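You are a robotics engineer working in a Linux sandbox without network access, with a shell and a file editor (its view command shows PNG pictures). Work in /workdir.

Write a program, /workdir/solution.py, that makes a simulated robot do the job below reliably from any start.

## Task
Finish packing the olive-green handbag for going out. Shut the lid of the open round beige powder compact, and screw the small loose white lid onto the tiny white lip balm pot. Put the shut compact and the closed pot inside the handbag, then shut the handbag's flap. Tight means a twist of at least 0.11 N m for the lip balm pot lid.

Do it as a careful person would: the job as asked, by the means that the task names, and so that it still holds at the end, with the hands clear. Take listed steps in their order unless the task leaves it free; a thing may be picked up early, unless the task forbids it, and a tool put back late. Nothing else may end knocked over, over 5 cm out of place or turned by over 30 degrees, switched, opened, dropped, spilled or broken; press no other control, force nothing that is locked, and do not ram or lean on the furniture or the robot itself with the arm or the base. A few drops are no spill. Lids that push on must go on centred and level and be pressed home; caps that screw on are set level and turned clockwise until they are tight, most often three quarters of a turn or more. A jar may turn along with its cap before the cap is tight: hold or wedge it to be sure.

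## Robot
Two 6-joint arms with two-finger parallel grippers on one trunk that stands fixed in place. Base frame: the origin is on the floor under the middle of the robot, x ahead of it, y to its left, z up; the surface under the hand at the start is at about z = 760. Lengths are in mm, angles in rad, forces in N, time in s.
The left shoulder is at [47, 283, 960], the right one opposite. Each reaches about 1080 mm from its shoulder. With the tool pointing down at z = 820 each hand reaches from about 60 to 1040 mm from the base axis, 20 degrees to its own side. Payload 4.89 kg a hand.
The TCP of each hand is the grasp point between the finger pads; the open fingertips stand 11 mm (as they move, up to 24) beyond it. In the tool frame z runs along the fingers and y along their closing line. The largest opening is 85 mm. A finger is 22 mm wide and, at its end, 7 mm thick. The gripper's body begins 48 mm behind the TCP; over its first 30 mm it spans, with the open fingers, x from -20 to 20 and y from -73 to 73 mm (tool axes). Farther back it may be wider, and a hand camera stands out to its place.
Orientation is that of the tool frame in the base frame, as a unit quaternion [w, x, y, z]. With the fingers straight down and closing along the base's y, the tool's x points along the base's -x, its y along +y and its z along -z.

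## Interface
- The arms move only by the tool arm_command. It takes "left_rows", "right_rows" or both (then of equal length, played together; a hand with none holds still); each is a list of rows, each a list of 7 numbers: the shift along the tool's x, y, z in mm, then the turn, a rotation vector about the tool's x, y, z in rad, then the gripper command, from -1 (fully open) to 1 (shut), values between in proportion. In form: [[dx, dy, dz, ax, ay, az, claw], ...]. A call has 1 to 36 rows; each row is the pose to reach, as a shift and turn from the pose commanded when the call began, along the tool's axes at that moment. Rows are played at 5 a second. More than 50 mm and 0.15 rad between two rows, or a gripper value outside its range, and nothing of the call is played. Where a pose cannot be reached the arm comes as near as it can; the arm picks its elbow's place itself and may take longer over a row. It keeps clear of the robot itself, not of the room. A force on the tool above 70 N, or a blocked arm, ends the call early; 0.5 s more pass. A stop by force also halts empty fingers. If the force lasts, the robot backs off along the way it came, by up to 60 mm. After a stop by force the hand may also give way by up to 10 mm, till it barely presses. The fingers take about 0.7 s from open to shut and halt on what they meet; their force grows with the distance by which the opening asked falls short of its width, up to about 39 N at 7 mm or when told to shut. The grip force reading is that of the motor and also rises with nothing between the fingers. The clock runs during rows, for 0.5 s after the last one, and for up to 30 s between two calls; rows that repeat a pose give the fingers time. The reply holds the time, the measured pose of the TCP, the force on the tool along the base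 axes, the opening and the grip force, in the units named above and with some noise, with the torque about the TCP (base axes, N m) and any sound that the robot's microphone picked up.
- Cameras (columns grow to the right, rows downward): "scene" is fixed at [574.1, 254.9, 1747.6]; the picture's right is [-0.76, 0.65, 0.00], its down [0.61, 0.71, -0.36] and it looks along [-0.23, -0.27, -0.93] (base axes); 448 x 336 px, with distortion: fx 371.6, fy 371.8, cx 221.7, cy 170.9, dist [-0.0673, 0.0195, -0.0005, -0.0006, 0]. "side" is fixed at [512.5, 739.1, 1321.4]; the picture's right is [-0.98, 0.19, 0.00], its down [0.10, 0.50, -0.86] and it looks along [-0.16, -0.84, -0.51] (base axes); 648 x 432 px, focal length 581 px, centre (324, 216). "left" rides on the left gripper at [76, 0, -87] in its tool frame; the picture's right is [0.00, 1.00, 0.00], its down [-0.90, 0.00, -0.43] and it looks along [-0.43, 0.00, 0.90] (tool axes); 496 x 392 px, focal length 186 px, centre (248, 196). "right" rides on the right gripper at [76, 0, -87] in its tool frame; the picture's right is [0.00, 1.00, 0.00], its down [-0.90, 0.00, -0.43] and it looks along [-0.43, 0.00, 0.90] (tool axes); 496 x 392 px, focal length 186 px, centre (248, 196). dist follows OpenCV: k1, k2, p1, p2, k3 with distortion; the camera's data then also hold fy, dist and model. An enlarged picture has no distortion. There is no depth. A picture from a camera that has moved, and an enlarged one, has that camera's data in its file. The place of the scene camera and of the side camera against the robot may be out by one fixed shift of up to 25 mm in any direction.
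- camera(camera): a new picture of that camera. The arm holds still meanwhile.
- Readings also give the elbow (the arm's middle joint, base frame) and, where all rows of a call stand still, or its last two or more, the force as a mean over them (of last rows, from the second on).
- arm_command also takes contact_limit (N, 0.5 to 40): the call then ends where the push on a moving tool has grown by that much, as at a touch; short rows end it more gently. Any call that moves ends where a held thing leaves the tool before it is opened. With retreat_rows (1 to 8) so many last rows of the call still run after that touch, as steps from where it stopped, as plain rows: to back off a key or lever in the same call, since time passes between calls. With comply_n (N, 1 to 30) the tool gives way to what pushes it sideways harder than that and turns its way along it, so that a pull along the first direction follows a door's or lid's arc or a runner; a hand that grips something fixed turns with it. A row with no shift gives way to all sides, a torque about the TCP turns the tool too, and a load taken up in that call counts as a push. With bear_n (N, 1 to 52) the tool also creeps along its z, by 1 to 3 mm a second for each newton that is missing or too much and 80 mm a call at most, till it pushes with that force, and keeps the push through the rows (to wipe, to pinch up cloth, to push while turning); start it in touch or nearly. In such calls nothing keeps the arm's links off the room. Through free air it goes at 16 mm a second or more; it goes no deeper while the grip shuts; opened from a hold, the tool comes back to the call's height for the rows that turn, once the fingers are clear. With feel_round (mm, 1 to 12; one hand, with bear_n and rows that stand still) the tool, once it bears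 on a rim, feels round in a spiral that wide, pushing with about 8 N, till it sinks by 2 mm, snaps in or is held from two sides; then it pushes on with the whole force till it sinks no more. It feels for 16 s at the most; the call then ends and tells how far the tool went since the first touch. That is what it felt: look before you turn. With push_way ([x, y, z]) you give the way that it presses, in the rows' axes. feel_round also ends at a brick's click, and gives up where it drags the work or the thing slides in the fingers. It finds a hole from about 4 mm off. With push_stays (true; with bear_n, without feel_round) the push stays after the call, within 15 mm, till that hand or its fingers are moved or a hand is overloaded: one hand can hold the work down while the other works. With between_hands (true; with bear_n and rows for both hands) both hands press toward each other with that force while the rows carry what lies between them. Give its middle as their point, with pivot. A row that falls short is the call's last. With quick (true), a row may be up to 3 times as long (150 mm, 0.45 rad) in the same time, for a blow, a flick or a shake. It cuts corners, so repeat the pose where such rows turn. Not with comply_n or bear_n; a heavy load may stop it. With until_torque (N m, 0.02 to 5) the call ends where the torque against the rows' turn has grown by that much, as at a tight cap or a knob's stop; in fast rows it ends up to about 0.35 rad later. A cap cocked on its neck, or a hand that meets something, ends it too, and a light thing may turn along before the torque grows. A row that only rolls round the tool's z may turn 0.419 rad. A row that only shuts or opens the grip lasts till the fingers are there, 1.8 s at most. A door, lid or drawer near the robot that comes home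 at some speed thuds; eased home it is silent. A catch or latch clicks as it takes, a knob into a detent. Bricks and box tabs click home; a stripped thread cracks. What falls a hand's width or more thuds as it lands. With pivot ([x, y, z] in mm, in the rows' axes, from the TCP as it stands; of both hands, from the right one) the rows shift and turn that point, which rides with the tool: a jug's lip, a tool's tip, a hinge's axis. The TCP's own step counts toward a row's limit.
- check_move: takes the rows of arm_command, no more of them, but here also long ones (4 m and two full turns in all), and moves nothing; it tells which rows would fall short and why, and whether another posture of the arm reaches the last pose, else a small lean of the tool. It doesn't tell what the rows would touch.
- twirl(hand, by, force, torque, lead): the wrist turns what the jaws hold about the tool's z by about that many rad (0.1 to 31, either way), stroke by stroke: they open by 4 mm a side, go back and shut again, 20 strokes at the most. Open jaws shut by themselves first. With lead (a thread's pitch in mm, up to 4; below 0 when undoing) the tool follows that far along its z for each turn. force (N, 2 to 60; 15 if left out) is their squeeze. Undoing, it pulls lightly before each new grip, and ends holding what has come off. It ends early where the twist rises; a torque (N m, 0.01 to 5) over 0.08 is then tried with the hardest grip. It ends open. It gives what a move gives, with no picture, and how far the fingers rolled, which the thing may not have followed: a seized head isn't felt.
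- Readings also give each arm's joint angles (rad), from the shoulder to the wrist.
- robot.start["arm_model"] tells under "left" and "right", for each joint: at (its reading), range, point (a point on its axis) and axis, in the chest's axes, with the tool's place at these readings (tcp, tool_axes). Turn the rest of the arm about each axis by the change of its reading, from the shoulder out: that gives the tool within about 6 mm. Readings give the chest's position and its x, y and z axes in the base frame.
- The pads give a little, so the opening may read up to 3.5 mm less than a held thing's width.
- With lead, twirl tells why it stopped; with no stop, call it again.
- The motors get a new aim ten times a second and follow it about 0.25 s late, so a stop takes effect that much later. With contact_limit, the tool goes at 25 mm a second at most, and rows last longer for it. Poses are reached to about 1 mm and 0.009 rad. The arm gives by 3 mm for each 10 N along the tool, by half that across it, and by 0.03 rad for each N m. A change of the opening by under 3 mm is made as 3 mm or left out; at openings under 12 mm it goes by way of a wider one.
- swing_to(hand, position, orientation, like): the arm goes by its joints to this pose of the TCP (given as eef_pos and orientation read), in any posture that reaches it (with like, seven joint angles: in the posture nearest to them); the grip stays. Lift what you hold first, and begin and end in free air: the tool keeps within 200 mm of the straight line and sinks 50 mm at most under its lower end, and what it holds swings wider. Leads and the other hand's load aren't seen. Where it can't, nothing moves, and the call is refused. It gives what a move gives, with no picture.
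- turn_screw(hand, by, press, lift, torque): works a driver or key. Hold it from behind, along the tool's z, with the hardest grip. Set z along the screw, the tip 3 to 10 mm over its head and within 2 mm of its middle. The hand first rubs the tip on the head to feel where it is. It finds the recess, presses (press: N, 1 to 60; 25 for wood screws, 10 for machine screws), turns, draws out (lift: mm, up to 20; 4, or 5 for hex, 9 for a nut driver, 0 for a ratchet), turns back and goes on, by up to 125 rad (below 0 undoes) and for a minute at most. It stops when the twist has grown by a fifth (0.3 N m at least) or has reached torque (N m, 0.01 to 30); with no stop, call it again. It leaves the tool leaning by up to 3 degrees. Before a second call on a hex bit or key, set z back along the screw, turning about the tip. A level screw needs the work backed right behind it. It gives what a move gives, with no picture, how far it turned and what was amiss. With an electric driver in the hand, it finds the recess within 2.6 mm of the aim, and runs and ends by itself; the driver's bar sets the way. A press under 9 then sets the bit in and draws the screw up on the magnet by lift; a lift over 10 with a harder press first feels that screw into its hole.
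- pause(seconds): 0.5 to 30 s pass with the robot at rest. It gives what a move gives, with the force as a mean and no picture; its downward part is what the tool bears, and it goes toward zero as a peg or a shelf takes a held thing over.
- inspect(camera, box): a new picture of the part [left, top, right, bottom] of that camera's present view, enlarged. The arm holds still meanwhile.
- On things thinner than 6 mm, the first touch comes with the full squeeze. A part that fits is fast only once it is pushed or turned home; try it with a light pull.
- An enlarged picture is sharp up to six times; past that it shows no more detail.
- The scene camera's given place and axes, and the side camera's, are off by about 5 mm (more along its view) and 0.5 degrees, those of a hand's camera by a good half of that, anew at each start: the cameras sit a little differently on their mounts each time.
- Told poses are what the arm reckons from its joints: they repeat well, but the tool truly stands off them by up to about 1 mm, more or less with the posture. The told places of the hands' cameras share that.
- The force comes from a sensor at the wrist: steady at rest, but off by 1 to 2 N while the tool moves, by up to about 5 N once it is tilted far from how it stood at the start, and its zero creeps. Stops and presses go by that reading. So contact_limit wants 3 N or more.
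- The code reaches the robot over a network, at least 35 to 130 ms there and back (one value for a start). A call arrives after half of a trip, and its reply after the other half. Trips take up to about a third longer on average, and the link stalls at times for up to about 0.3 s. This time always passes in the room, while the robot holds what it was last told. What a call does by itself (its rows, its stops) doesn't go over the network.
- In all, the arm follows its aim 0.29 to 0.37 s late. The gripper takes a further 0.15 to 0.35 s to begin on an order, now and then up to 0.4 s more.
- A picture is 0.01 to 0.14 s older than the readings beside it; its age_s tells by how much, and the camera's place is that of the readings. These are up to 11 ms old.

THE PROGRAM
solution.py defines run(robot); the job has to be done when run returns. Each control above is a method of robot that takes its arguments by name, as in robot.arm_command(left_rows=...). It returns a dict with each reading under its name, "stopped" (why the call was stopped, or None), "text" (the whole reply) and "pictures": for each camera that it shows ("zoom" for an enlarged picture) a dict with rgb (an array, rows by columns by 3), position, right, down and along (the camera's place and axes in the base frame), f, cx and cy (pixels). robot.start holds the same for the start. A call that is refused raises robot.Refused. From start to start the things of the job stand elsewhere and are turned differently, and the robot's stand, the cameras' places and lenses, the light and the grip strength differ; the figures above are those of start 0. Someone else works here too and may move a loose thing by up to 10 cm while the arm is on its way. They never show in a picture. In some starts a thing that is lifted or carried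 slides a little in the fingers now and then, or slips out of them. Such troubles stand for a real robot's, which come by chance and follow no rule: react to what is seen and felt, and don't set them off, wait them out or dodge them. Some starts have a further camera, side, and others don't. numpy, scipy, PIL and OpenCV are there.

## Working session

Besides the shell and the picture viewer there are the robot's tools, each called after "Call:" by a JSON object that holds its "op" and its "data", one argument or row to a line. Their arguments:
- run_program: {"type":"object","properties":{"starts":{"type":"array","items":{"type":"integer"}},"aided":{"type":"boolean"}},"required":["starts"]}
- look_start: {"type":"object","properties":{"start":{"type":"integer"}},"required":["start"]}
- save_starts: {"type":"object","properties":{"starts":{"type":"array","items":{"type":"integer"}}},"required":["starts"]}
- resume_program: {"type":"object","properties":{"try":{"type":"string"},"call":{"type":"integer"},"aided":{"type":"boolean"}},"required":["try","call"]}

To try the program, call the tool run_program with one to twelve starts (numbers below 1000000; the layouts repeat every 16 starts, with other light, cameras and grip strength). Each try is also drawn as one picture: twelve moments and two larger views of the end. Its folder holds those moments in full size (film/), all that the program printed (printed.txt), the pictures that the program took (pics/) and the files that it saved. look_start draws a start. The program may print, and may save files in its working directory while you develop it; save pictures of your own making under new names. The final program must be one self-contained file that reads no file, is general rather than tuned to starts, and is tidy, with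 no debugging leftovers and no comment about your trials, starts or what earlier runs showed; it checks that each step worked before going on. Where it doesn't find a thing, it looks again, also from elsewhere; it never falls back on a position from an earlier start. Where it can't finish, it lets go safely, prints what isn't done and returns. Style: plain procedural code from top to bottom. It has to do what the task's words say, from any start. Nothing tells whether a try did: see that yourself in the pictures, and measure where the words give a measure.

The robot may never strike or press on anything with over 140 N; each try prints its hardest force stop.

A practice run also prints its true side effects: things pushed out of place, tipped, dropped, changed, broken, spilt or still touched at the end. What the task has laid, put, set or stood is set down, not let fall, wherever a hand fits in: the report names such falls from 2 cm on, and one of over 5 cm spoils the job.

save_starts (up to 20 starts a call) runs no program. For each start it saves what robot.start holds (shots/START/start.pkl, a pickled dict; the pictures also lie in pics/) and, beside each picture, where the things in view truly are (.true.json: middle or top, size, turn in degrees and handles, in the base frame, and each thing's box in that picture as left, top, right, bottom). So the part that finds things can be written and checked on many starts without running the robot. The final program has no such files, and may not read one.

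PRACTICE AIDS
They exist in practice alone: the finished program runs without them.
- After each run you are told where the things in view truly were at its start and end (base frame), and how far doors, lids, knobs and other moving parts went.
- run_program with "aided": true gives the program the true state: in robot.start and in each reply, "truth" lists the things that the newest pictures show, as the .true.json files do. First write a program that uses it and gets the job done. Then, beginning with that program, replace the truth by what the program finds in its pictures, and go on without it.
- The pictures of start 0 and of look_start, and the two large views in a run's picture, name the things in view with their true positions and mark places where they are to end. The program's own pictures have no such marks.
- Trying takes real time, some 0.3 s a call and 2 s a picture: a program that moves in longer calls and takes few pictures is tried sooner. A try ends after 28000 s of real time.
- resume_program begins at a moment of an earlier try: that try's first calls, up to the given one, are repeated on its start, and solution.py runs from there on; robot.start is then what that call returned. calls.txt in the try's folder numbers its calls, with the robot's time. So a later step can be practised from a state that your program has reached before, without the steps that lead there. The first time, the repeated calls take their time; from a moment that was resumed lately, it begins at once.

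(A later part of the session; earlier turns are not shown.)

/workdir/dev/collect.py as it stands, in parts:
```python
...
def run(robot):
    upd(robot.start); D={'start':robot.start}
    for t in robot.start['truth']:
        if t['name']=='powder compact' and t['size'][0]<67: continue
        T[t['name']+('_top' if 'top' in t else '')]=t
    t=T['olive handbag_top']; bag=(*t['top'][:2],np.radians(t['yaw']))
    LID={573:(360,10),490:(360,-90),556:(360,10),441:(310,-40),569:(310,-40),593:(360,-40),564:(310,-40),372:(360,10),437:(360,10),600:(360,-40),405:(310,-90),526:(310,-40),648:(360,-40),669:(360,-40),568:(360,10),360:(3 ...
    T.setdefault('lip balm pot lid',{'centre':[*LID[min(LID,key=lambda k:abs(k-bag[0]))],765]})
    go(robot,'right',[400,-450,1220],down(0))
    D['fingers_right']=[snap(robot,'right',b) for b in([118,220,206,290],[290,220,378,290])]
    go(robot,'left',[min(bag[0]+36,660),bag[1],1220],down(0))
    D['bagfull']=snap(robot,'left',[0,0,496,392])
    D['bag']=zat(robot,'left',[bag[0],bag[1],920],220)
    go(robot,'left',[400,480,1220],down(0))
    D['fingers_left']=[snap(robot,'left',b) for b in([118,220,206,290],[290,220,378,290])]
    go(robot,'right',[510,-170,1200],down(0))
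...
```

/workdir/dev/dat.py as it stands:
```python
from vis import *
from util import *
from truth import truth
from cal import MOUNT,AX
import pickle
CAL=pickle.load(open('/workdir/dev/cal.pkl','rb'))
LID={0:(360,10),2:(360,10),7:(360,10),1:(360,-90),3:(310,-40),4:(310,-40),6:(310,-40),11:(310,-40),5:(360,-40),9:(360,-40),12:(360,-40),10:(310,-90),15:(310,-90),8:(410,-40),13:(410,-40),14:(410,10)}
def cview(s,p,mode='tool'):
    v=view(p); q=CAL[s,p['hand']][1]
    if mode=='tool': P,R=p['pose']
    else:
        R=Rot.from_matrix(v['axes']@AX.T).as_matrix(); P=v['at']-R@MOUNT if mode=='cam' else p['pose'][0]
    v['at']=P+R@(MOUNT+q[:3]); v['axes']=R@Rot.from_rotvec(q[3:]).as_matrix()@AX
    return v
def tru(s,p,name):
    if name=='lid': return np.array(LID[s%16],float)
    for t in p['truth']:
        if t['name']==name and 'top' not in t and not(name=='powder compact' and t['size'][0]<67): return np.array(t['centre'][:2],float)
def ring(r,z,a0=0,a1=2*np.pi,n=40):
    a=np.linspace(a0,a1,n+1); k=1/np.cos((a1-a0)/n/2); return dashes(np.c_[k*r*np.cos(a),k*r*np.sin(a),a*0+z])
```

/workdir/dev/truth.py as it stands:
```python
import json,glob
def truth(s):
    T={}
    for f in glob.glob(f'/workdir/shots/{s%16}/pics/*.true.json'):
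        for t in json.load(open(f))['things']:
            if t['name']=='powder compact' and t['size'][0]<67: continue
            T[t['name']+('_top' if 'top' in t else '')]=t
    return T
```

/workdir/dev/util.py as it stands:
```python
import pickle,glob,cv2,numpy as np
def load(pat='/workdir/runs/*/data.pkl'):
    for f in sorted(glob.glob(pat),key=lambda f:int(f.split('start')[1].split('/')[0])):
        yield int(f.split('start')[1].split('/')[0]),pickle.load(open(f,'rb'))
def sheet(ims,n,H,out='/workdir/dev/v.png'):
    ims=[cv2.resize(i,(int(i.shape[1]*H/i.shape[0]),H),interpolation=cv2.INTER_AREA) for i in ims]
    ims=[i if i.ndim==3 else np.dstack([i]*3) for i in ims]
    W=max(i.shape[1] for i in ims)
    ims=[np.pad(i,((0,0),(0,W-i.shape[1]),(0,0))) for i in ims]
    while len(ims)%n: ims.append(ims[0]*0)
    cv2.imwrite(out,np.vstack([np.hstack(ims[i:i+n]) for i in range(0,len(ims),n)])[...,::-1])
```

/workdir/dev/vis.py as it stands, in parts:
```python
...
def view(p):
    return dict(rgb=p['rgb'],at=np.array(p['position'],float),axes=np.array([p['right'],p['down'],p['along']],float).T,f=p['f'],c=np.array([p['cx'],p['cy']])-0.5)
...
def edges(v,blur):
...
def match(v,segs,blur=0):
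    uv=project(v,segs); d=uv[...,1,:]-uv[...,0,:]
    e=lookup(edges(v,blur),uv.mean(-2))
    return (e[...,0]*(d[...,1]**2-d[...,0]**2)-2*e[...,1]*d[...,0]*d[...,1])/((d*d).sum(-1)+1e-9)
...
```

```bash
cd /workdir/dev; cat > t.py <<'E'
from dat import *
ims=[]
for key,name,R,Zs in(('pot','lip balm pot',(5,15),(-1,25)),('lid','lid',(5,15),(-1,25)),('compact','powder compact',(26,36),(-1,25))):
    rs=np.arange(*R,.1); zs=np.arange(*Zs,.2); acc=np.zeros((3,len(zs),len(rs))); n=0
    for s,D in load():
        for p in D['near_'+key]:
            v=cview(s,p); t=tru(s,p,name)
            if t is None or np.linalg.norm(t-p['pose'][0][:2])>5: continue
            a=np.arctan2(*(v['at'][:2]-t)[::-1]); U=ring(1,0,a,a+2*np.pi,48)
            if key=='pot':
                M=np.vstack([ring(13.5,7,a+1.4,a+1.75,6),ring(13.5,7,a-1.4,a-1.75,6)])
            P=U[None,None]*rs[None,:,None,None,None]+[*t,760]+zs[:,None,None,None,None]*np.array([0,0,1])
            m=match(v,P.reshape(-1,48,2,3),1).reshape(len(zs),len(rs),48); c=np.cos((np.arange(48)+.5)/48*2*np.pi)
            acc+=[m[...,c>.1].mean(2),m[...,c<-.1].mean(2),m.mean(2)]; n+=1
    acc/=n
    from scipy.ndimage import maximum_filter
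    for k in range(3):
        i,j=np.nonzero((acc[k]==maximum_filter(acc[k],7))&(acc[k]>.15)); print(key,['near','far','all'][k],[(round(rs[b],1).item(),round(zs[a],1).item(),round(acc[k][a,b],2).item()) for a,b in zip(i,j)])
        ims.append(np.clip(acc[k][::-1]*400,0,255).astype(np.uint8))
ims=[]
for s,D in load():
    if s in (18,21,23): 
        p=D['near_pot'][0]; v=cview(s,p); ims+=[p['rgb'][80:330,130:380],np.clip(np.linalg.norm(edges(v,0),axis=2)*220,0,255).astype(np.uint8)[80:330,130:380]]
        p=D['far_pot']; v=cview(s,p); ims+=[p['rgb'][116:276,168:328],np.clip(np.linalg.norm(edges(v,0),axis=2)*220,0,255).astype(np.uint8)[116:276,168:328]]
sheet(ims,4,400)
E
python3 t.py
```

```text
Traceback (most recent call last):
  File "/workdir/dev/t.py", line 7, in <module>
    v=cview(s,p); t=tru(s,p,name)
                    ~~~^^^^^^^^^^
  File "/workdir/dev/dat.py", line 18, in tru
    if t['name']==name and 'top' not in t and not(name=='powder compact' and t['size'][0]<67): return np.array(t['centre'][:2],float)
       ~^^^^^^^^
TypeError: string indices must be integers, not 'str'
```

View /workdir/dev/v.png

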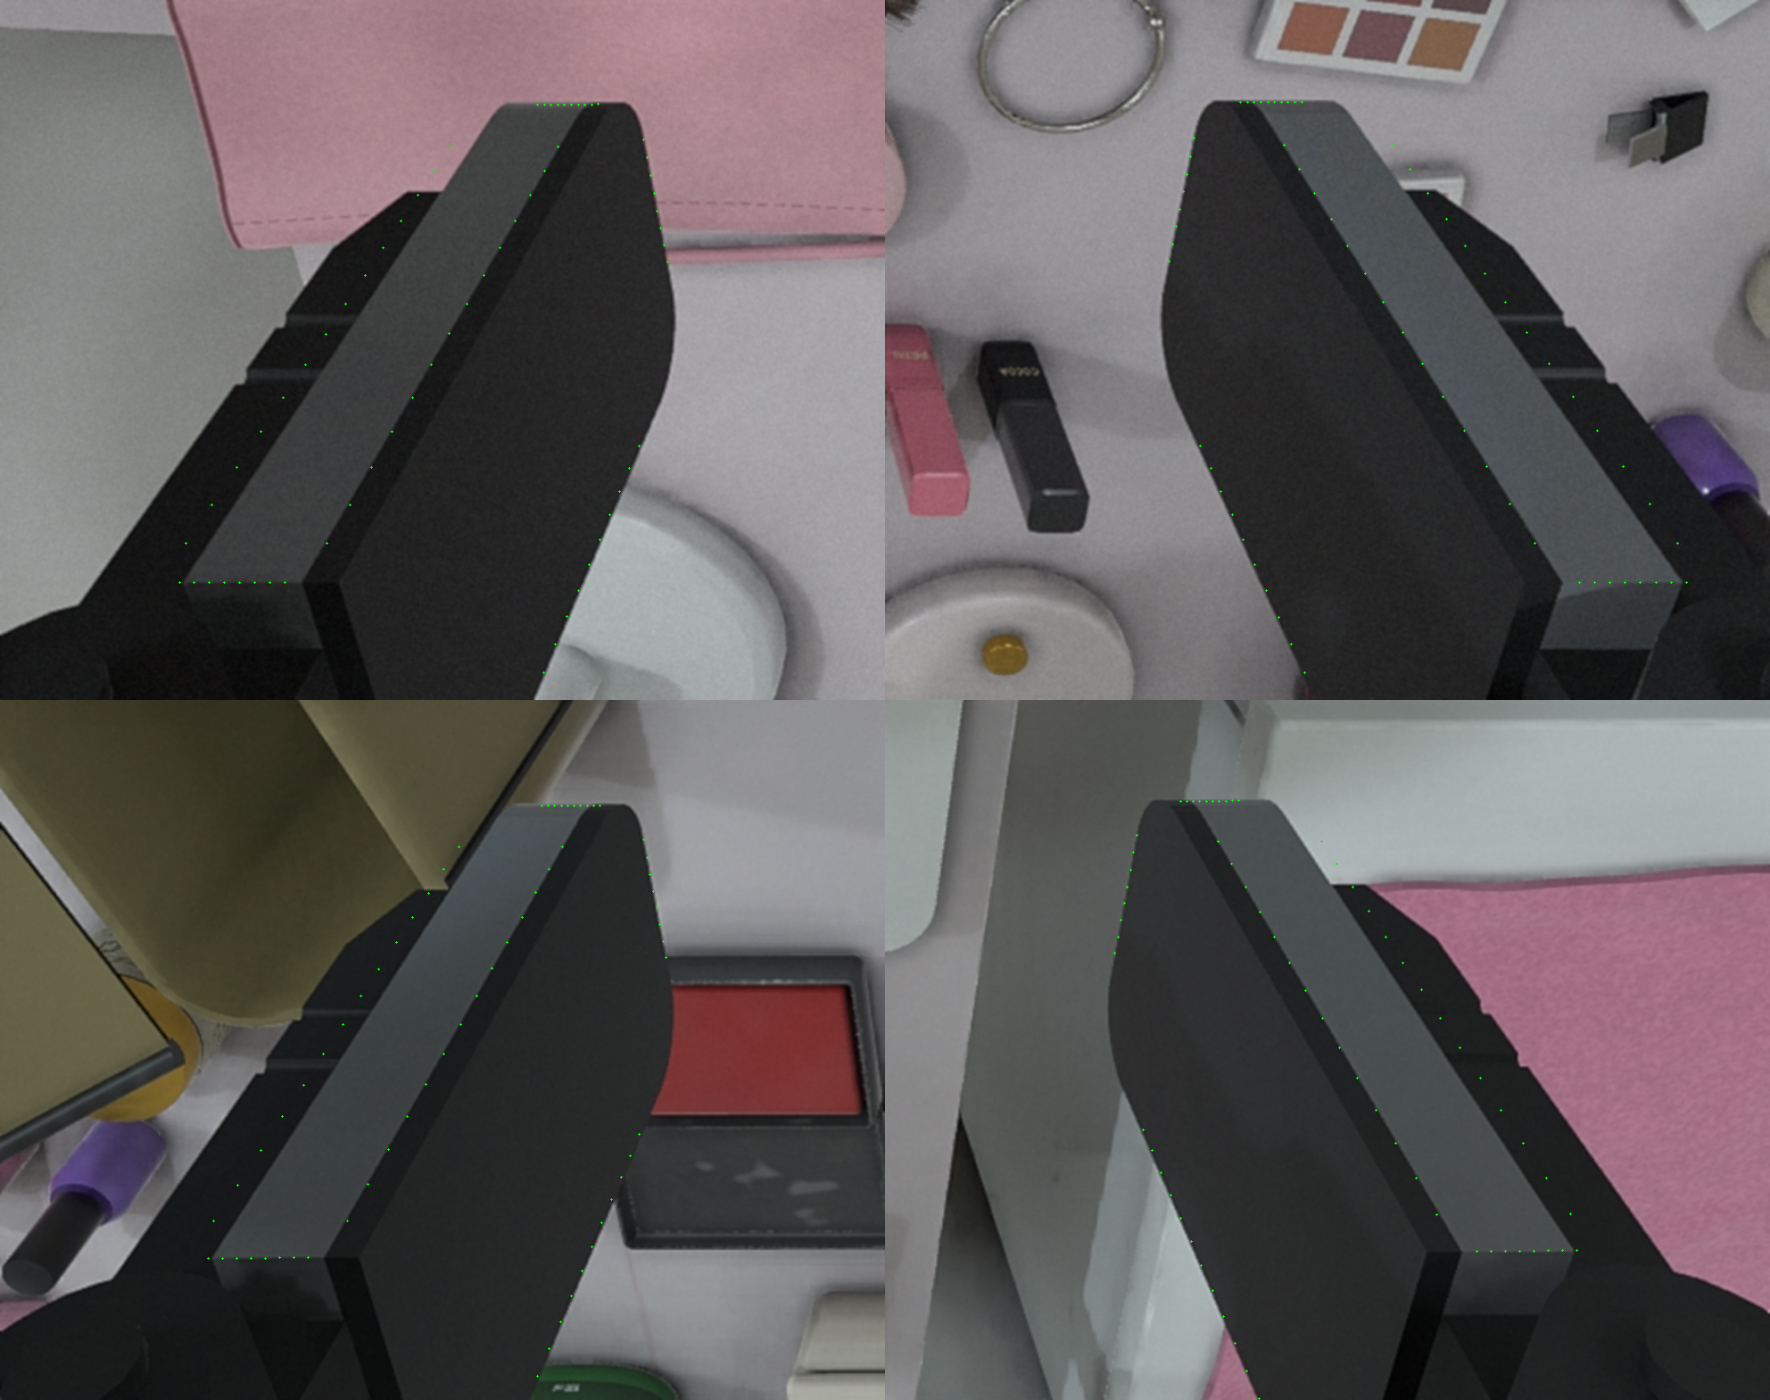

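```bash
cd /workdir/dev; python3 - <<'E'
from dat import *
for s,D in load():
    p=D['near_pot'][0]; print({k:v for k,v in p['truth'].items() if 'balm' in k or 'compact' in k or 'olive' in k}); break
E
python3 - <<'E'
s=open('/workdir/dev/dat.py').read()
a=s.index("    for t in p['truth']"); b=s.index("def ring")
s=s[:a]+"    t=p['truth'].get(name)\n    return None if t is None else np.array(t['centre'][:2],float)\n"+s[b:]
open('/workdir/dev/dat.py','w').write(s)
E
python3 t.py
```

```text
{'beige compact lid': {'name': 'beige compact lid', 'centre': [436.0, -206.0, 804.0], 'handles': [[439.0, -209.0, 838.0]], 'moves': 'turns', 'axis': [0.74, 0.67, 0.0], 'pivot': [429.0, -199.0, 772.0], 'now': 100.1, 'shut_open': [0.0, 120.0]}, 'lip balm pot': {'name': 'lip balm pot', 'centre': [312.0, -124.0, 771.0], 'size': [27.0, 27.0, 22.0], 'yaw': 81.0, 'tilt': 0, 'foot_top_z': [760.0, 782.0]}, 'olive handbag_top': {'name': 'olive handbag', 'top': [573.0, 171.0, 766.0], 'size': [203.0, 79.0], 'yaw': -162.0}, 'powder compact': {'name': 'powder compact', 'centre': [407.0, -174.0, 766.0], 'size': [68.0, 68.0, 12.0], 'yaw': -138.0, 'tilt': 0, 'foot_top_z': [760.0, 772.0]}, 'olive handbag flap': {'name': 'olive handbag flap', 'centre': [605.0, 74.0, 951.0], 'handles': [[605.0, 73.0, 1024.0]], 'moves': 'turns', 'axis': [0.95, 0.31, 0.0], 'pivot': [588.0, 125.0, 903.0], 'now': 150.0, 'shut_open': [0.0, 150.0]}, 'olive handbag': {'name': 'olive handbag', 'centre': [573.0, 171.0, 830.0], 'size': [235.0, 95.0, 140.0], 'yaw': -162.0, 'tilt': 0, 'foot_top_z': [760.0, 900.0]}, 'lip balm pot lid': {'name': 'lip balm pot lid', 'centre': [360.0, 10.0, 765.0], 'size': [27.0, 27.0, 11.0], 'yaw': 90.0, 'tilt': 0, 'foot_top_z': [760.0, 771.0]}}
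pot near [(8.0, -1.0, 0.2), (12.2, -0.8, 0.38), (10.5, 0.2, 0.33), (12.9, 1.6, 0.39), (8.2, 3.0, 0.19), (13.3, 8.2, 0.32), (13.5, 13.0, 0.31), (9.8, 14.6, 0.25), (8.8, 15.6, 0.24), (6.1, 17.0, 0.31), (7.6, 17.2, 0.26), (9.7, 18.0, 0.24), (9.7, 22.2, 0.26), (8.3, 22.4, 0.42)]
pot far [(14.3, 2.6, 0.15), (8.3, 14.6, 0.39), (13.0, 16.8, 0.4), (8.5, 23.0, 0.31)]
pot all [(10.9, 1.6, 0.16), (13.0, 2.0, 0.23), (11.2, 2.6, 0.16), (13.5, 4.0, 0.25), (12.5, 6.0, 0.23), (11.9, 7.2, 0.23), (13.4, 8.4, 0.19), (9.2, 12.8, 0.28), (8.4, 14.6, 0.3), (13.7, 14.6, 0.33), (9.9, 15.0, 0.17), (7.4, 16.6, 0.29), (9.1, 16.6, 0.17), (6.7, 18.2, 0.29), (8.2, 18.6, 0.19), (10.3, 19.4, 0.2), (7.4, 20.0, 0.22), (11.0, 20.8, 0.25), (9.3, 21.2, 0.25), (10.0, 22.8, 0.28), (8.5, 23.0, 0.37), (9.1, 24.6, 0.31)]
lid near [(14.9, -1.0, 0.18), (13.5, 1.2, 0.53), (13.8, 8.4, 0.25), (13.1, 11.4, 0.55)]
lid far [(13.3, 10.6, 0.58)]
lid all [(13.6, 1.6, 0.3), (14.9, 7.2, 0.31), (13.1, 11.2, 0.55)]
compact near [(30.6, -1.0, 0.33), (35.9, -1.0, 0.39), (34.0, 4.2, 0.5), (29.0, 13.0, 0.54), (33.4, 17.2, 0.42), (35.8, 17.4, 0.42)]
compact far [(34.6, -1.0, 0.36), (33.8, 10.0, 0.5), (29.0, 12.6, 0.56), (35.7, 13.6, 0.38), (27.0, 24.8, 0.35), (30.6, 24.8, 0.36)]
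compact all [(33.8, 1.2, 0.41), (35.9, 4.0, 0.4), (31.6, 5.6, 0.37), (34.3, 8.2, 0.49), (29.0, 12.6, 0.55), (35.5, 14.6, 0.4), (33.5, 18.6, 0.38), (29.9, 19.4, 0.37), (31.0, 24.6, 0.35)]
```

View /workdir/dev/v.png

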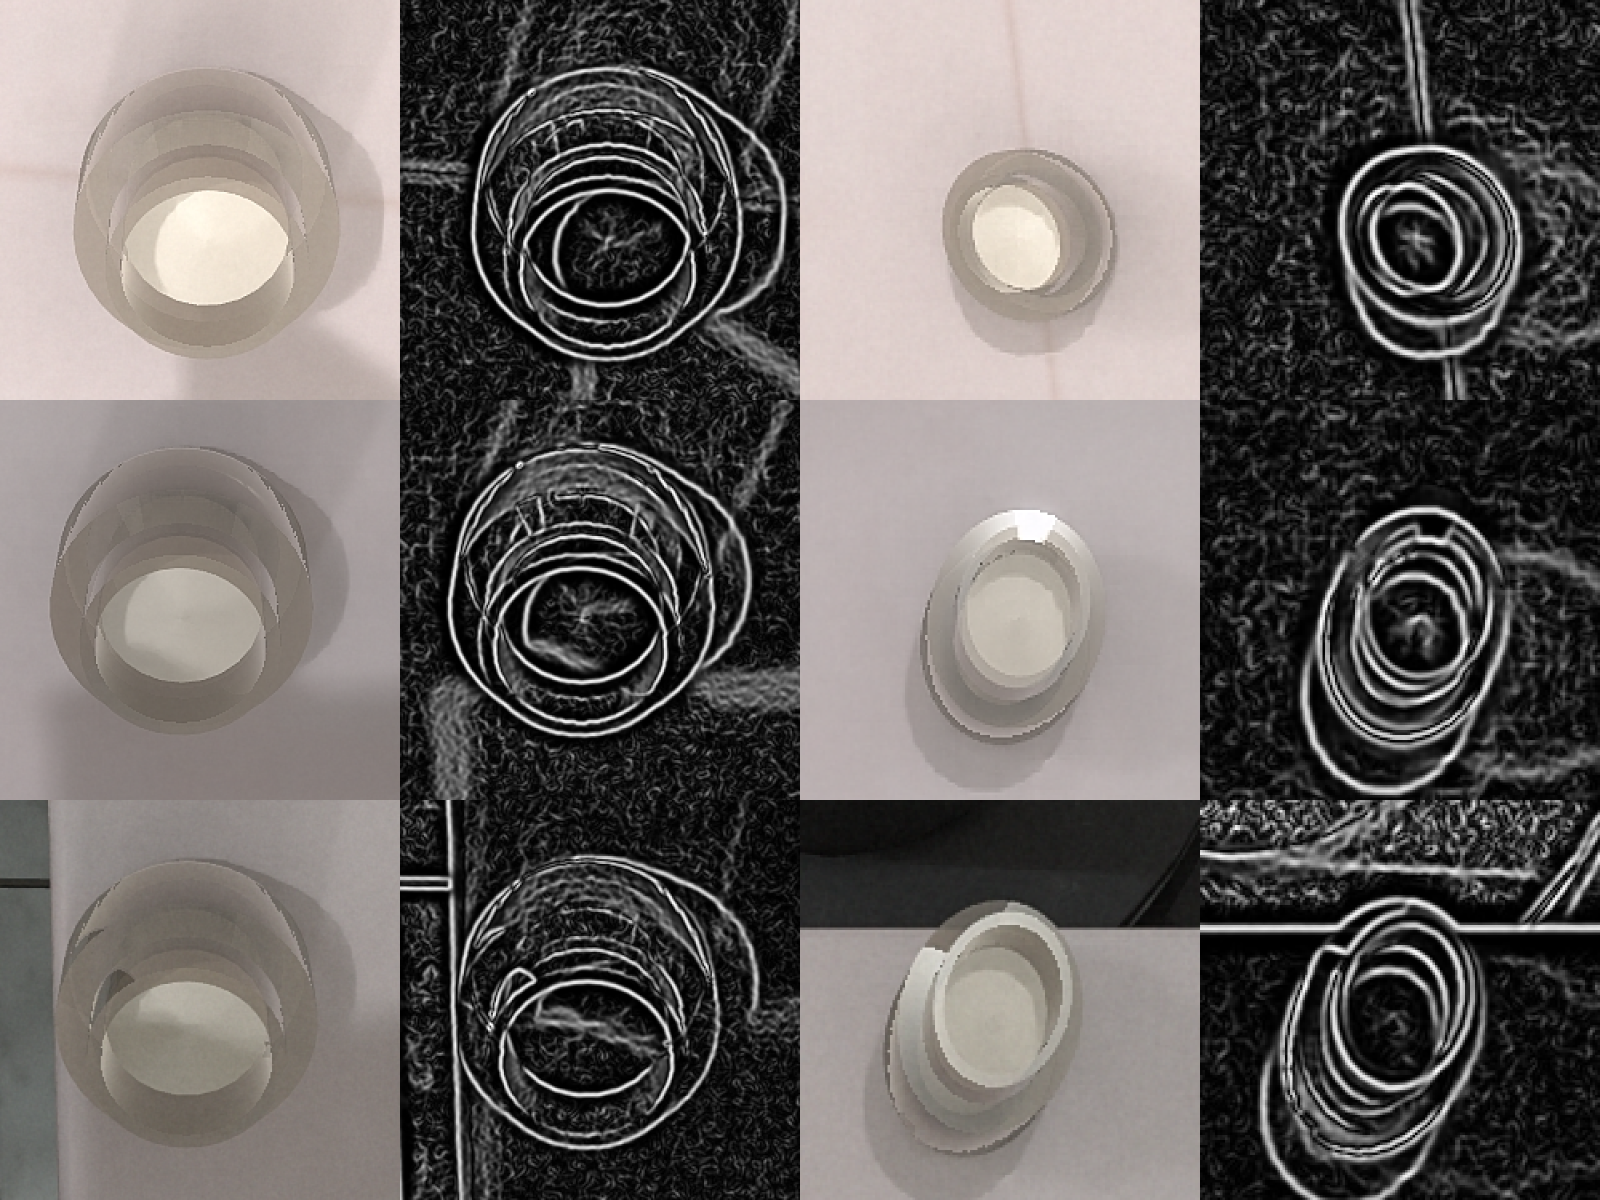

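```bash
cd /workdir/dev
cat > p1.py <<'E'
"""Pack the handbag: shut the compact, screw the lid on the pot, put both in, shut the flap.

Lengths are in mm and angles in rad. The place of a thing is (x, y, z of its foot, yaw, hinge angle).
A hinged thing's own y points to its hinge. Things are found by fitting their outlines to the
edges in the hand cameras' pictures, and every move is checked against a model of what was found.
"""
import itertools

import cv2
import numpy as np
from scipy.spatial.transform import Rotation as Rot

TABLE = 760.0
UP = np.array([0.0, 0.0, 1.0])
SIDE = {"right": 1, "left": -1}
RNG = np.random.default_rng(0)

# Radius and height of the round things.
SIZE = {"lid": (13.5, 11), "pot": (13.5, 22.5), "closed pot": (13.5, 25.5),
        "open compact": (34, 12), "shut compact": (34, 21)}
# Their visible circles: radius, height, middle of the arc (0 faces the camera), half its span.
RINGS = {
    "lid": [(13.1, 10.8, 0, np.pi), (13.4, 0.8, 0, 1.2)],
    "pot": [(8.3, 22.4, 0, np.pi), (8.3, 14.5, np.pi, 1.2), (9.7, 22.3, 0, 1.4),
            (13.4, 14.5, 2.0, 0.6), (13.4, 14.5, -2.0, 0.6), (12.9, 1.2, 0, 1.1)],
    "closed pot": [(13.1, 25.3, 0, np.pi), (13.4, 15.3, 0, 1.2), (12.9, 1.2, 0, 1.1)],
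    "open compact": [(29, 12.6, 0, np.pi), (33.8, 10, np.pi, 1.4), (34, 4, 0, 1.4)],
    "shut compact": [(33.8, 19.5, np.pi, 1.5), (34, 4, 0, 1.5)],
}
COMPACT_HINGE = (33.5, 12)
BAG_HINGE = (48.5, 143)
FLAP_OPEN = np.radians(150)

MOUNT = np.array([76, 0, -87.2])
MOUNT_AXES = np.array([[0, 1, 0], [-0.9027, 0, -0.4303], [-0.4303, 0, 0.9027]]).T
CELL = 2
GRID = np.stack(np.meshgrid(np.arange(150, 850, CELL), np.arange(-650, 650, CELL), [TABLE], indexing="ij"), -1)[:, :, 0]


# ---------------------------------------------------------------- outlines

def dashes(points):
    return np.stack([points[:-1], points[1:]], 1)


def line(a, b, count):
    return dashes(np.linspace(a, b, count + 1))


def arc(radius, z, middle, half, count=None):
    a = middle + np.linspace(-half, half, (count or int(13 * half)) + 1)
    radius = radius / np.cos((a[1] - a[0]) / 2)
    return dashes(np.c_[radius * np.cos(a), radius * np.sin(a), np.full(len(a), z)])


def placed(points, places, hinge=None):
    """Points of a thing, or of its hinged part as it lies when shut, at each of these places."""
    x, y, z = np.moveaxis(np.asarray(points, float), -1, 0)
    px, py, pz, yaw, angle = np.reshape(np.transpose(places), (5, -1) + (1,) * x.ndim)
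    if hinge:
        y, z = hinge[0] + y * np.cos(angle) + z * np.sin(angle), hinge[1] - y * np.sin(angle) + z * np.cos(angle)
    return np.stack([px + x * np.cos(yaw) - y * np.sin(yaw), py + x * np.sin(yaw) + y * np.cos(yaw), pz + z], -1)


def rounded_rim(inset):
    quarter = np.vstack([line((0, 47.5 - inset, 140), (87.5, 47.5 - inset, 140), 6),
                         arc(30 - inset, 140, np.pi / 4, np.pi / 4, 5) + [87.5, 17.5, 0],
                         line((117.5 - inset, 0, 140), (117.5 - inset, 17.5, 140), 3)])
    return np.vstack([quarter * [sx, sy, 1] for sx in (1, -1) for sy in (1, -1)])


BAG_RIM = np.vstack([rounded_rim(0), rounded_rim(4)])
FLAP_TRIM = np.vstack([line(a, b, count) * [sx, 1, 1] for sx in (1, -1) for a, b, count in (
    ((117.5, -3, 0), (117.5, -92, 0), 7), ((117.5, -97.5, -8), (117.5, -97.5, -55), 3),
    ((0, -97.5, -87), (85, -97.5, -87), 5))])
COMPACT_LID = np.vstack([arc(33.8, z, 0, np.pi) - [0, 33.5, 0] for z in (0.5, 7.5)])
FINGER_PAD = np.vstack([line((11, 49.32, -25), (11, 49.32, 4), 14), line((11, 44.27, -25), (11, 44.27, 4), 14),
                        line((11, 44.5, -26.77), (11, 48.5, -26.77), 6), line((-11, 42.72, -18), (-11, 42.72, 3), 12),
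                        line((8.5, 43.8, 10.85), (8.5, 47.3, 10.85), 10), line((6, 42.84, 11), (-5, 42.84, 11), 8)])


def outline(name, places, eye):
    """The dashes that a camera at eye sees of a thing at each of these places."""
    if name == "bag":
        trim = placed(FLAP_TRIM, places, BAG_HINGE)
        across = np.cross(trim[:, :, 1:] - trim[:, :, :1], trim - eye)
        across *= 3.3 / np.linalg.norm(across, axis=-1, keepdims=True)
        return np.concatenate([placed(BAG_RIM, places), trim + across, trim - across], 1)
    if name == "compact lid":
        return placed(COMPACT_LID, places, COMPACT_HINGE)
    facing = np.array(places)
    facing[:, 3] = np.arctan2(eye[1] - facing[:, 1], eye[0] - facing[:, 0])
    return placed(np.vstack([arc(*ring) for ring in RINGS[name]]), facing)


# ---------------------------------------------------------------- pictures

def project(view, points):
    d = (points - view["eye"]) @ view["axes"]
    return view["centre"] + view["f"] * d[..., :2] / np.maximum(d[..., 2:], 1)


def sample(image, pixels):
    rows = pixels.reshape(-1, pixels.shape[-2], 2).astype(np.float32)
    return cv2.remap(image, rows, None, cv2.INTER_LINEAR).reshape(*pixels.shape[:-1], -1)


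def log_colours(view):
    return cv2.GaussianBlur(np.log(view["rgb"].astype(np.float32) + 12), (0, 0), 1.1)


def tints(view):
    """Red over green and green over blue, which shade hardly changes."""
    return -np.diff(log_colours(view), axis=2)


def edges(view, blur):
    """Crisp edges of any contrast, as the cosine and sine of twice their direction."""
    if "edges" not in view:
        gy, gx = np.gradient(log_colours(view), axis=(0, 1))
        field = np.dstack([(gx * gx - gy * gy).sum(2), 2 * (gx * gy).sum(2)])
        power = np.linalg.norm(field, axis=2)
        level = 0.5 * power + 1.5 * cv2.GaussianBlur(power, (0, 0), 3) + 6 * np.median(power) + 1e-5
        view["edges"] = {0: field / level[..., None]}
    if blur not in view["edges"]:
        view["edges"][blur] = cv2.GaussianBlur(view["edges"][0], (0, 0), blur)
    return view["edges"][blur]


def match(view, outlines, blur=0):
    """How well each outline lies on edges: about 1 at best, about 0 by chance."""
    ends = project(view, outlines)
    dx, dy = np.moveaxis(ends[..., 1, :] - ends[..., 0, :], -1, 0)
    edge = sample(edges(view, blur), (ends[..., 0, :] + ends[..., 1, :]) / 2)
    return ((edge[..., 0] * (dy * dy - dx * dx) - 2 * edge[..., 1] * dx * dy) / (dx * dx + dy * dy + 1e-9)).mean(-1)


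def climb(score, guess, spread, blurs, count=160):
    """Maximise score(candidates, blur) by sampling ever closer round the best candidates."""
    mean, cov = np.array(guess, float), np.diag(np.square(spread))
    for blur in np.repeat(blurs, 3):
        candidates = np.vstack([mean, RNG.multivariate_normal(mean, cov, count)])
        best = candidates[np.argsort(-score(candidates, blur))[:count // 10]]
        cov = 0.25 * cov + 0.75 * (best - mean).T @ (best - mean) / len(best)
        mean = best.mean(0)
    return float(score(mean[None], 0)[0]), mean


def fit(view, name, guess, spread, blurs=(2, 1, 0)):
    return climb(lambda places, blur: match(view, outline(name, places, view["eye"]), blur), guess, spread, blurs)


def fit_mount(views):
    """The camera's shift and turn on its mount, from pictures of the two open fingers."""
    spread = np.array([2.5, 2.5, 3.5, 0.004, 0.004, 0.004])

    def score(errors, blur):
        turns = Rot.from_rotvec(errors[:, 3:]).as_matrix()[:, None]
        pads = [MOUNT + (FINGER_PAD * [1, sy, 1] - MOUNT - errors[:, None, None, :3]) @ turns for sy in (-1, 1)]
        likely = 1 - 0.002 * ((errors / spread) ** 2).sum(1)
        return likely * sum(match(view, pad, blur) for view, pad in zip(views, pads)) / 2

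    return max((climb(score, np.zeros(6), spread, (16, 8, 4, 2, 1, 1, 0, 0), 240) for _ in range(2)), key=lambda f: f[0])


def candidates(view, name, middle, reach, count=4):
    """The best fits, as (score, place), of a round thing within reach of middle."""
    step = np.linalg.norm(view["eye"] - [*middle[:2], TABLE]) / view["f"] * 2.5
    span = np.arange(-reach, reach, step)
    places = np.array(np.meshgrid(middle[0] + span, middle[1] + span, TABLE, 0, 0)).reshape(5, -1).T
    scores = np.concatenate([match(view, outline(name, part, view["eye"])[:, ::3], 1)
                             for part in np.array_split(places, len(places) // 2000 + 1)])
    fits = []
    for _ in range(count):
        peak = places[scores.argmax()]
        scores[np.linalg.norm(places - peak, axis=1) < 4 * step] = -1
        fits.append(fit(view, name, peak, [step / 2, step / 2, 0, 0, 0], (1, 0)))
    return sorted(fits, key=lambda f: -f[0])


def fit_compact_lid(view, place):
    """Where the open compact's hinge is and how far its lid stands open."""
    places = np.array(np.meshgrid(*place[:3], np.arange(0, 2 * np.pi, 0.03), np.arange(0.3, 2.15, 0.05))).reshape(5, -1).T
    best = places[np.argsort(-match(view, outline("compact lid", places, None)[:, ::2], 2))[:12:3]]
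    return max((fit(view, "compact lid", p, [0, 0, 0, 0.05, 0.08], (1, 0)) for p in best), key=lambda f: f[0])


def fit_bag(view, table_tint):
    """The bag's rough place: its outline fitted, at every yaw, on the largest olive patch."""
    tint = tints(view) - table_tint
    olive = (tint[..., 1] > 0.15) & (tint[..., 1] < 0.6) & (tint[..., 0] > -0.15) & (tint[..., 0] < 0.09)
    count, labels, stats, middles = cv2.connectedComponentsWithStats(
        cv2.morphologyEx(olive.astype(np.uint8), cv2.MORPH_CLOSE, np.ones((9, 9))))
    if count < 2:
        return 0.0, None
    patch = 1 + stats[1:, cv2.CC_STAT_AREA].argmax()
    mask = cv2.GaussianBlur((labels == patch).astype(np.float32), (0, 0), 4)
    ray = view["axes"] @ [*(middles[patch] - view["centre"]) / view["f"], 1]
    x, y, _ = view["eye"] + ray * (TABLE + 140 - view["eye"][2]) / ray[2]

    def score(places, blur):
        lines = outline("bag", places, view["eye"])[:, ::2]
        return match(view, lines, blur) + 0.1 * blur * np.minimum(sample(mask, project(view, lines[:, :, 0])), 0.4).mean((1, 2))

    return max((climb(score, [x + 45 * np.sin(yaw), y - 45 * np.cos(yaw), TABLE, yaw, FLAP_OPEN],
                      [25, 25, 0, 0.25, 0], (6, 3, 1), 100) for yaw in np.arange(12) * np.pi / 6), key=lambda f: f[0])
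E
cat > t.py <<'E'
from p1 import *
import dat,time
from util import *
def cv(s,p):
    v=dat.cview(s,p); return dict(rgb=v['rgb'],eye=v['at'],axes=v['axes'],f=v['f'],centre=v['c'])
def draw(v,segs,k=2,col=(0,255,0),im=None):
    if im is None: im=cv2.resize(v['rgb'],None,fx=k,fy=k,interpolation=cv2.INTER_CUBIC)
    for p in ((project(v,segs).mean(-2)+.5)*k-.5).reshape(-1,2): cv2.circle(im,tuple(int(round(x)) for x in np.clip(p,-1e4,1e4)),2,col,-1)
    return im
def table_tint(v):
    px=project(v,GRID[75:275:3,100:500:3]).reshape(1,-1,2); ok=((px>0)&(px<[495,225])).all(-1)[0]
    return np.median(sample(tints(v),px)[0][ok],0)
if __name__=='__main__':
  ims=[]
  for s,D in load():
    t=dat.truth(s)['olive handbag_top']; T=np.array([*t['top'][:2],760,np.radians(t['yaw']),FLAP_OPEN])
    def err(q): d=q-T; d[3]=(d[3]+np.pi)%(2*np.pi)-np.pi; d[3:]=np.degrees(d[3:]); return d.round(1)
    out=[]
    for k in('full','bagfull'):
        v=cv(s,D[k]); t0=time.time(); c,q=fit_bag(v,table_tint(v)); out+=[round(c,2),err(q)[[0,1,3]]]
    v=cv(s,D['bag']); c,q=fit(v,'bag',T,[2,2,0,.02,.01],(4,2,1,0))
    print(s,*out,round(c,2),err(q),round(time.time()-t0,1)); ims.append(draw(v,outline('bag',q[None],v['eye'])))
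  sheet(ims[:4],2,700)
E
cp t.py tv.py; python3 t.py
```

```text
16 0.42 [3.  2.9 0.6] 0.55 [ 1.8 -1.6  1.1] 0.51 [ 1.2 -1.7  0.   1.8  0.7] 0.5
17 0.38 [-0.1  0.2 -1.1] 0.48 [-0.6 -2.5  1.4] 0.48 [-0.8 -0.2  0.  -0.8  0.8] 0.4
18 0.31 [-1.8  1.2 -1.8] 0.48 [-1.4 -1.5 -0.7] 0.48 [ 0.3 -0.9 -0.  -0.7  0.7] 0.4
19 0.47 [ 2.6  1.7 -1.2] 0.57 [ 2.8 -0.3 -0.6] 0.52 [1.2 0.9 0.  0.2 1.3] 0.4
20 0.56 [-2.2  4.5 -0.5] 0.5 [-1.7  1.2  0.5] 0.49 [-0.9  0.1 -0.   0.3  0.7] 0.4
21 0.44 [ 2.7  1.3 -0.6] 0.55 [ 2.9 -2.1  0.7] 0.5 [ 2.1 -1.5  0.   1.9  1.1] 0.4
22 0.5 [ 0.2  3.3 -0.8] 0.47 [-1.5  0.   0.8] 0.48 [-0.4 -1.1 -0.   1.2  1. ] 0.4
23 0.14 [  37.7 -115.5   -9. ] 0.53 [-0.3  1.3  0.8] 0.49 [ 0.3  0.7 -0.   0.5  0.7] 0.4
24 0.49 [2.3 1.6 0.3] 0.59 [ 2.8  0.6 -0.5] 0.51 [1.2 1.8 0.  1.  0.7] 0.5
25 0.49 [1.7 2.7 0. ] 0.54 [ 3.2  1.1 -0.3] 0.49 [ 2.7 -0.   0.  -1.8  0.5] 0.4
26 0.44 [-0.9  2.5  1.6] 0.47 [0.1 2.3 0.8] 0.49 [-0.4  0.9 -0.   1.1  0.5] 0.4
27 0.44 [ 0.4  2.5 -1.7] 0.49 [-1.5  0.2  0.3] 0.47 [-0.1  2.5 -0.  -0.6  0.6] 0.4
28 0.4 [ 0.   1.7 -1.1] 0.5 [-2.5 -1.  -0. ] 0.51 [-1.6 -1.4  0.   0.2  0.4] 0.4
29 0.31 [ 4.8 -1.9 -3.3] 0.51 [ 1.7 -2.4 -0.2] 0.48 [ 0.7 -2.5 -0.   0.8  0.9] 0.4
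30 0.38 [-1.5  1.5  0.8] 0.54 [ 1.4 -1.8  0.8] 0.5 [ 0.9 -2.2  0.   1.1  0.4] 0.4
31 0.28 [-0.8  0.1 -0.1] 0.52 [-1.  -3.1  1.7] 0.49 [-0.7 -1.6 -0.   1.4  1.2] 0.4
```

View /workdir/dev/v.png

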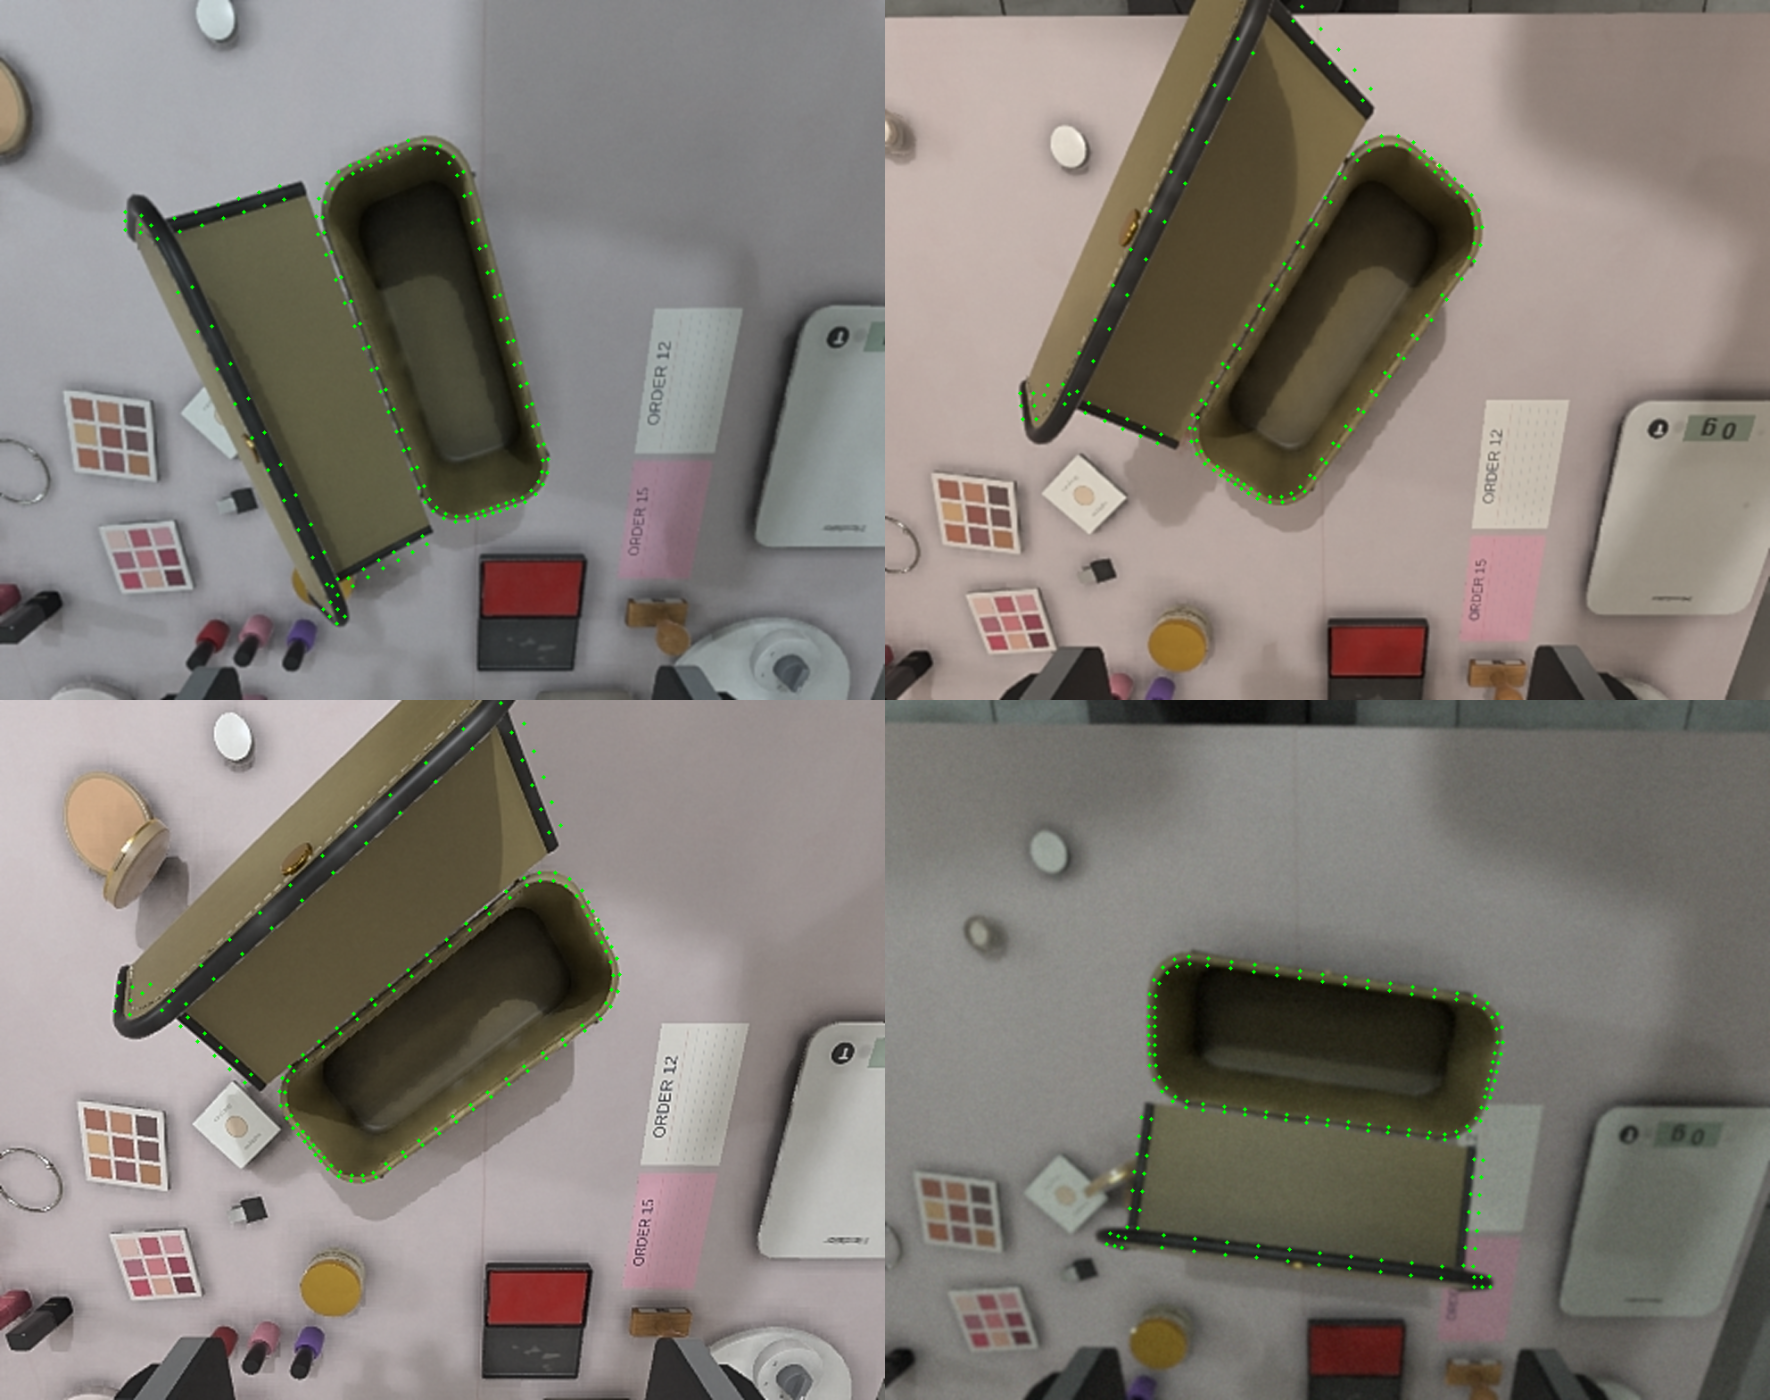

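```bash
cd /workdir/dev; cat > t.py <<'E'
from tv import *
V=[];Q=[]
for s,D in load():
    t=dat.truth(s)['olive handbag_top']; T=np.array([*t['top'][:2],760,np.radians(t['yaw']),FLAP_OPEN])
    V.append([cv(s,D['bag']),cv(s,D['tiles'][2]),cv(s,D['tiles'][5])]); Q.append(T)
T0=np.array(Q)
def rim(g):
    a,b,r,z=g
    q=np.vstack([line((0,b,z),(a-r,b,z),6),arc(r,z,np.pi/4,np.pi/4,5)+[a-r,b-r,0],line((a,0,z),(a,b-r,z),3)])
    return np.vstack([q*[sx,sy,1] for sx in(1,-1) for sy in(1,-1)])
def tube(L,r,q,eye):
    t=placed(np.vstack([L,L*[-1,1,1]]),q,BAG_HINGE); a=np.cross(t[:,:,1:]-t[:,:,:1],t-eye); a*=r/np.linalg.norm(a,axis=-1,keepdims=True)
    return np.concatenate([t+a,t-a],1)
parts={'outer':(lambda g,q,e:placed(rim(g),q),[117.5,47.5,30,140],[1.5,1.5,2,1.5]),
 'inner':(lambda g,q,e:placed(rim(g),q),[113.5,43.5,26,140],[1,1,2,1]),
 'top':(lambda g,q,e:tube(line((g[0],-3,g[1]),(g[3],-75,g[1]),7),g[2],q,e),[116,0,3.3,114],[2,2,.5,2]),
 'side':(lambda g,q,e:tube(line((g[0],g[1],-8),(g[0],g[1],-55),4),g[2],q,e),[116,-97.5,3.3],[2,2,.5]),
 'front':(lambda g,q,e:tube(line((0,g[0],g[1]),(80,g[0],g[1]),5),g[2],q,e),[-97.5,-87,3.3],[2,2,.5])}
G={k:p[1] for k,p in parts.items()}
for it in range(2):
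    for k,(f,g,sp) in parts.items():
        def sc(gs,b): return np.mean([match(v,np.concatenate([f(g,q[None],v['eye']) for g in gs]),b) for vs,q in zip(V,Q) for v in vs],0)*3
        c,G[k]=climb(sc,G[k],np.array(sp)/(1+it),(2,1,0) if it==0 else (1,0),60); print(k,round(c,2),G[k].round(1),flush=True)
    for i,vs in enumerate(V):
        v=vs[0]
        c,Q[i]=climb(lambda q,b:match(v,np.concatenate([parts[k][0](G[k],q,v['eye']) for k in G],1),b),T0[i],[1.5,1.5,0,.02,0],(2,1,0))
        print(round(c,2),(Q[i]-T0[i])[:2].round(1),np.degrees(Q[i]-T0[i])[3].round(1),end='; ')
    print()
E
time python3 t.py
```

```text
outer 0.82 [113.   47.5  33.1 139.8]
inner 0.88 [112.8  42.4  24.1 140.3]
top 0.87 [113.4   0.4   3.7 113.8]
side 0.61 [ 114.8 -102.5    2.1]
front 0.88 [-101.1  -90.5    4. ]
0.67 [-0.5  0.1] 0.3; 0.64 [0.2 0.7] 0.4; 0.66 [ 0.9 -0.6] -0.1; 0.6 [-0.3 -0.7] -0.4; 0.64 [-0.2  0.2] -0.4; 0.65 [ 0.9 -0.5] 0.4; 0.6 [-0.  -0.3] 0.3; 0.64 [ 0.6 -0.1] 0.1; 0.62 [-0.  -0.1] 0.2; 0.6 [ 0.6 -1.3] -0.2; 0.63 [0.3 0. ] 0.3; 0.68 [-0.4  0.1] -0.2; 0.56 [-1.3 -1.5] 0.1; 0.65 [-0.6 -1. ] -0.5; 0.67 [0.3 0.1] -0.6; 0.66 [-1.2 -0.9] 0.2; 
outer 0.83 [113.   47.6  33.5 139.9]
inner 0.88 [112.8  42.4  24.1 140.6]
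top 1.03 [113.5  -0.6   3.5 113.4]
side 0.73 [ 113.5 -103.2    2.1]
front 1.03 [-101.  -90.    4.]
0.69 [-0.4  0.1] 0.3; 0.66 [0.1 0.6] 0.4; 0.67 [ 1.  -0.6] -0.1; 0.61 [-0.2 -0.7] -0.4; 0.65 [-0.1  0.2] -0.4; 0.66 [ 0.9 -0.5] 0.4; 0.61 [-0.1 -0.3] 0.3; 0.65 [ 0.6 -0.1] 0.1; 0.63 [-0.2 -0. ] 0.2; 0.62 [ 0.6 -1.2] -0.2; 0.65 [0.3 0. ] 0.3; 0.69 [-0.4  0.1] -0.2; 0.6 [-1.2 -1.5] 0.1; 0.66 [-0.7 -1.1] -0.6; 0.69 [0.3 0.1] -0.5; 0.68 [-1.3 -0.9] 0.2; 
real	0m23.367s
user	0m23.216s
sys	0m0.286s
```

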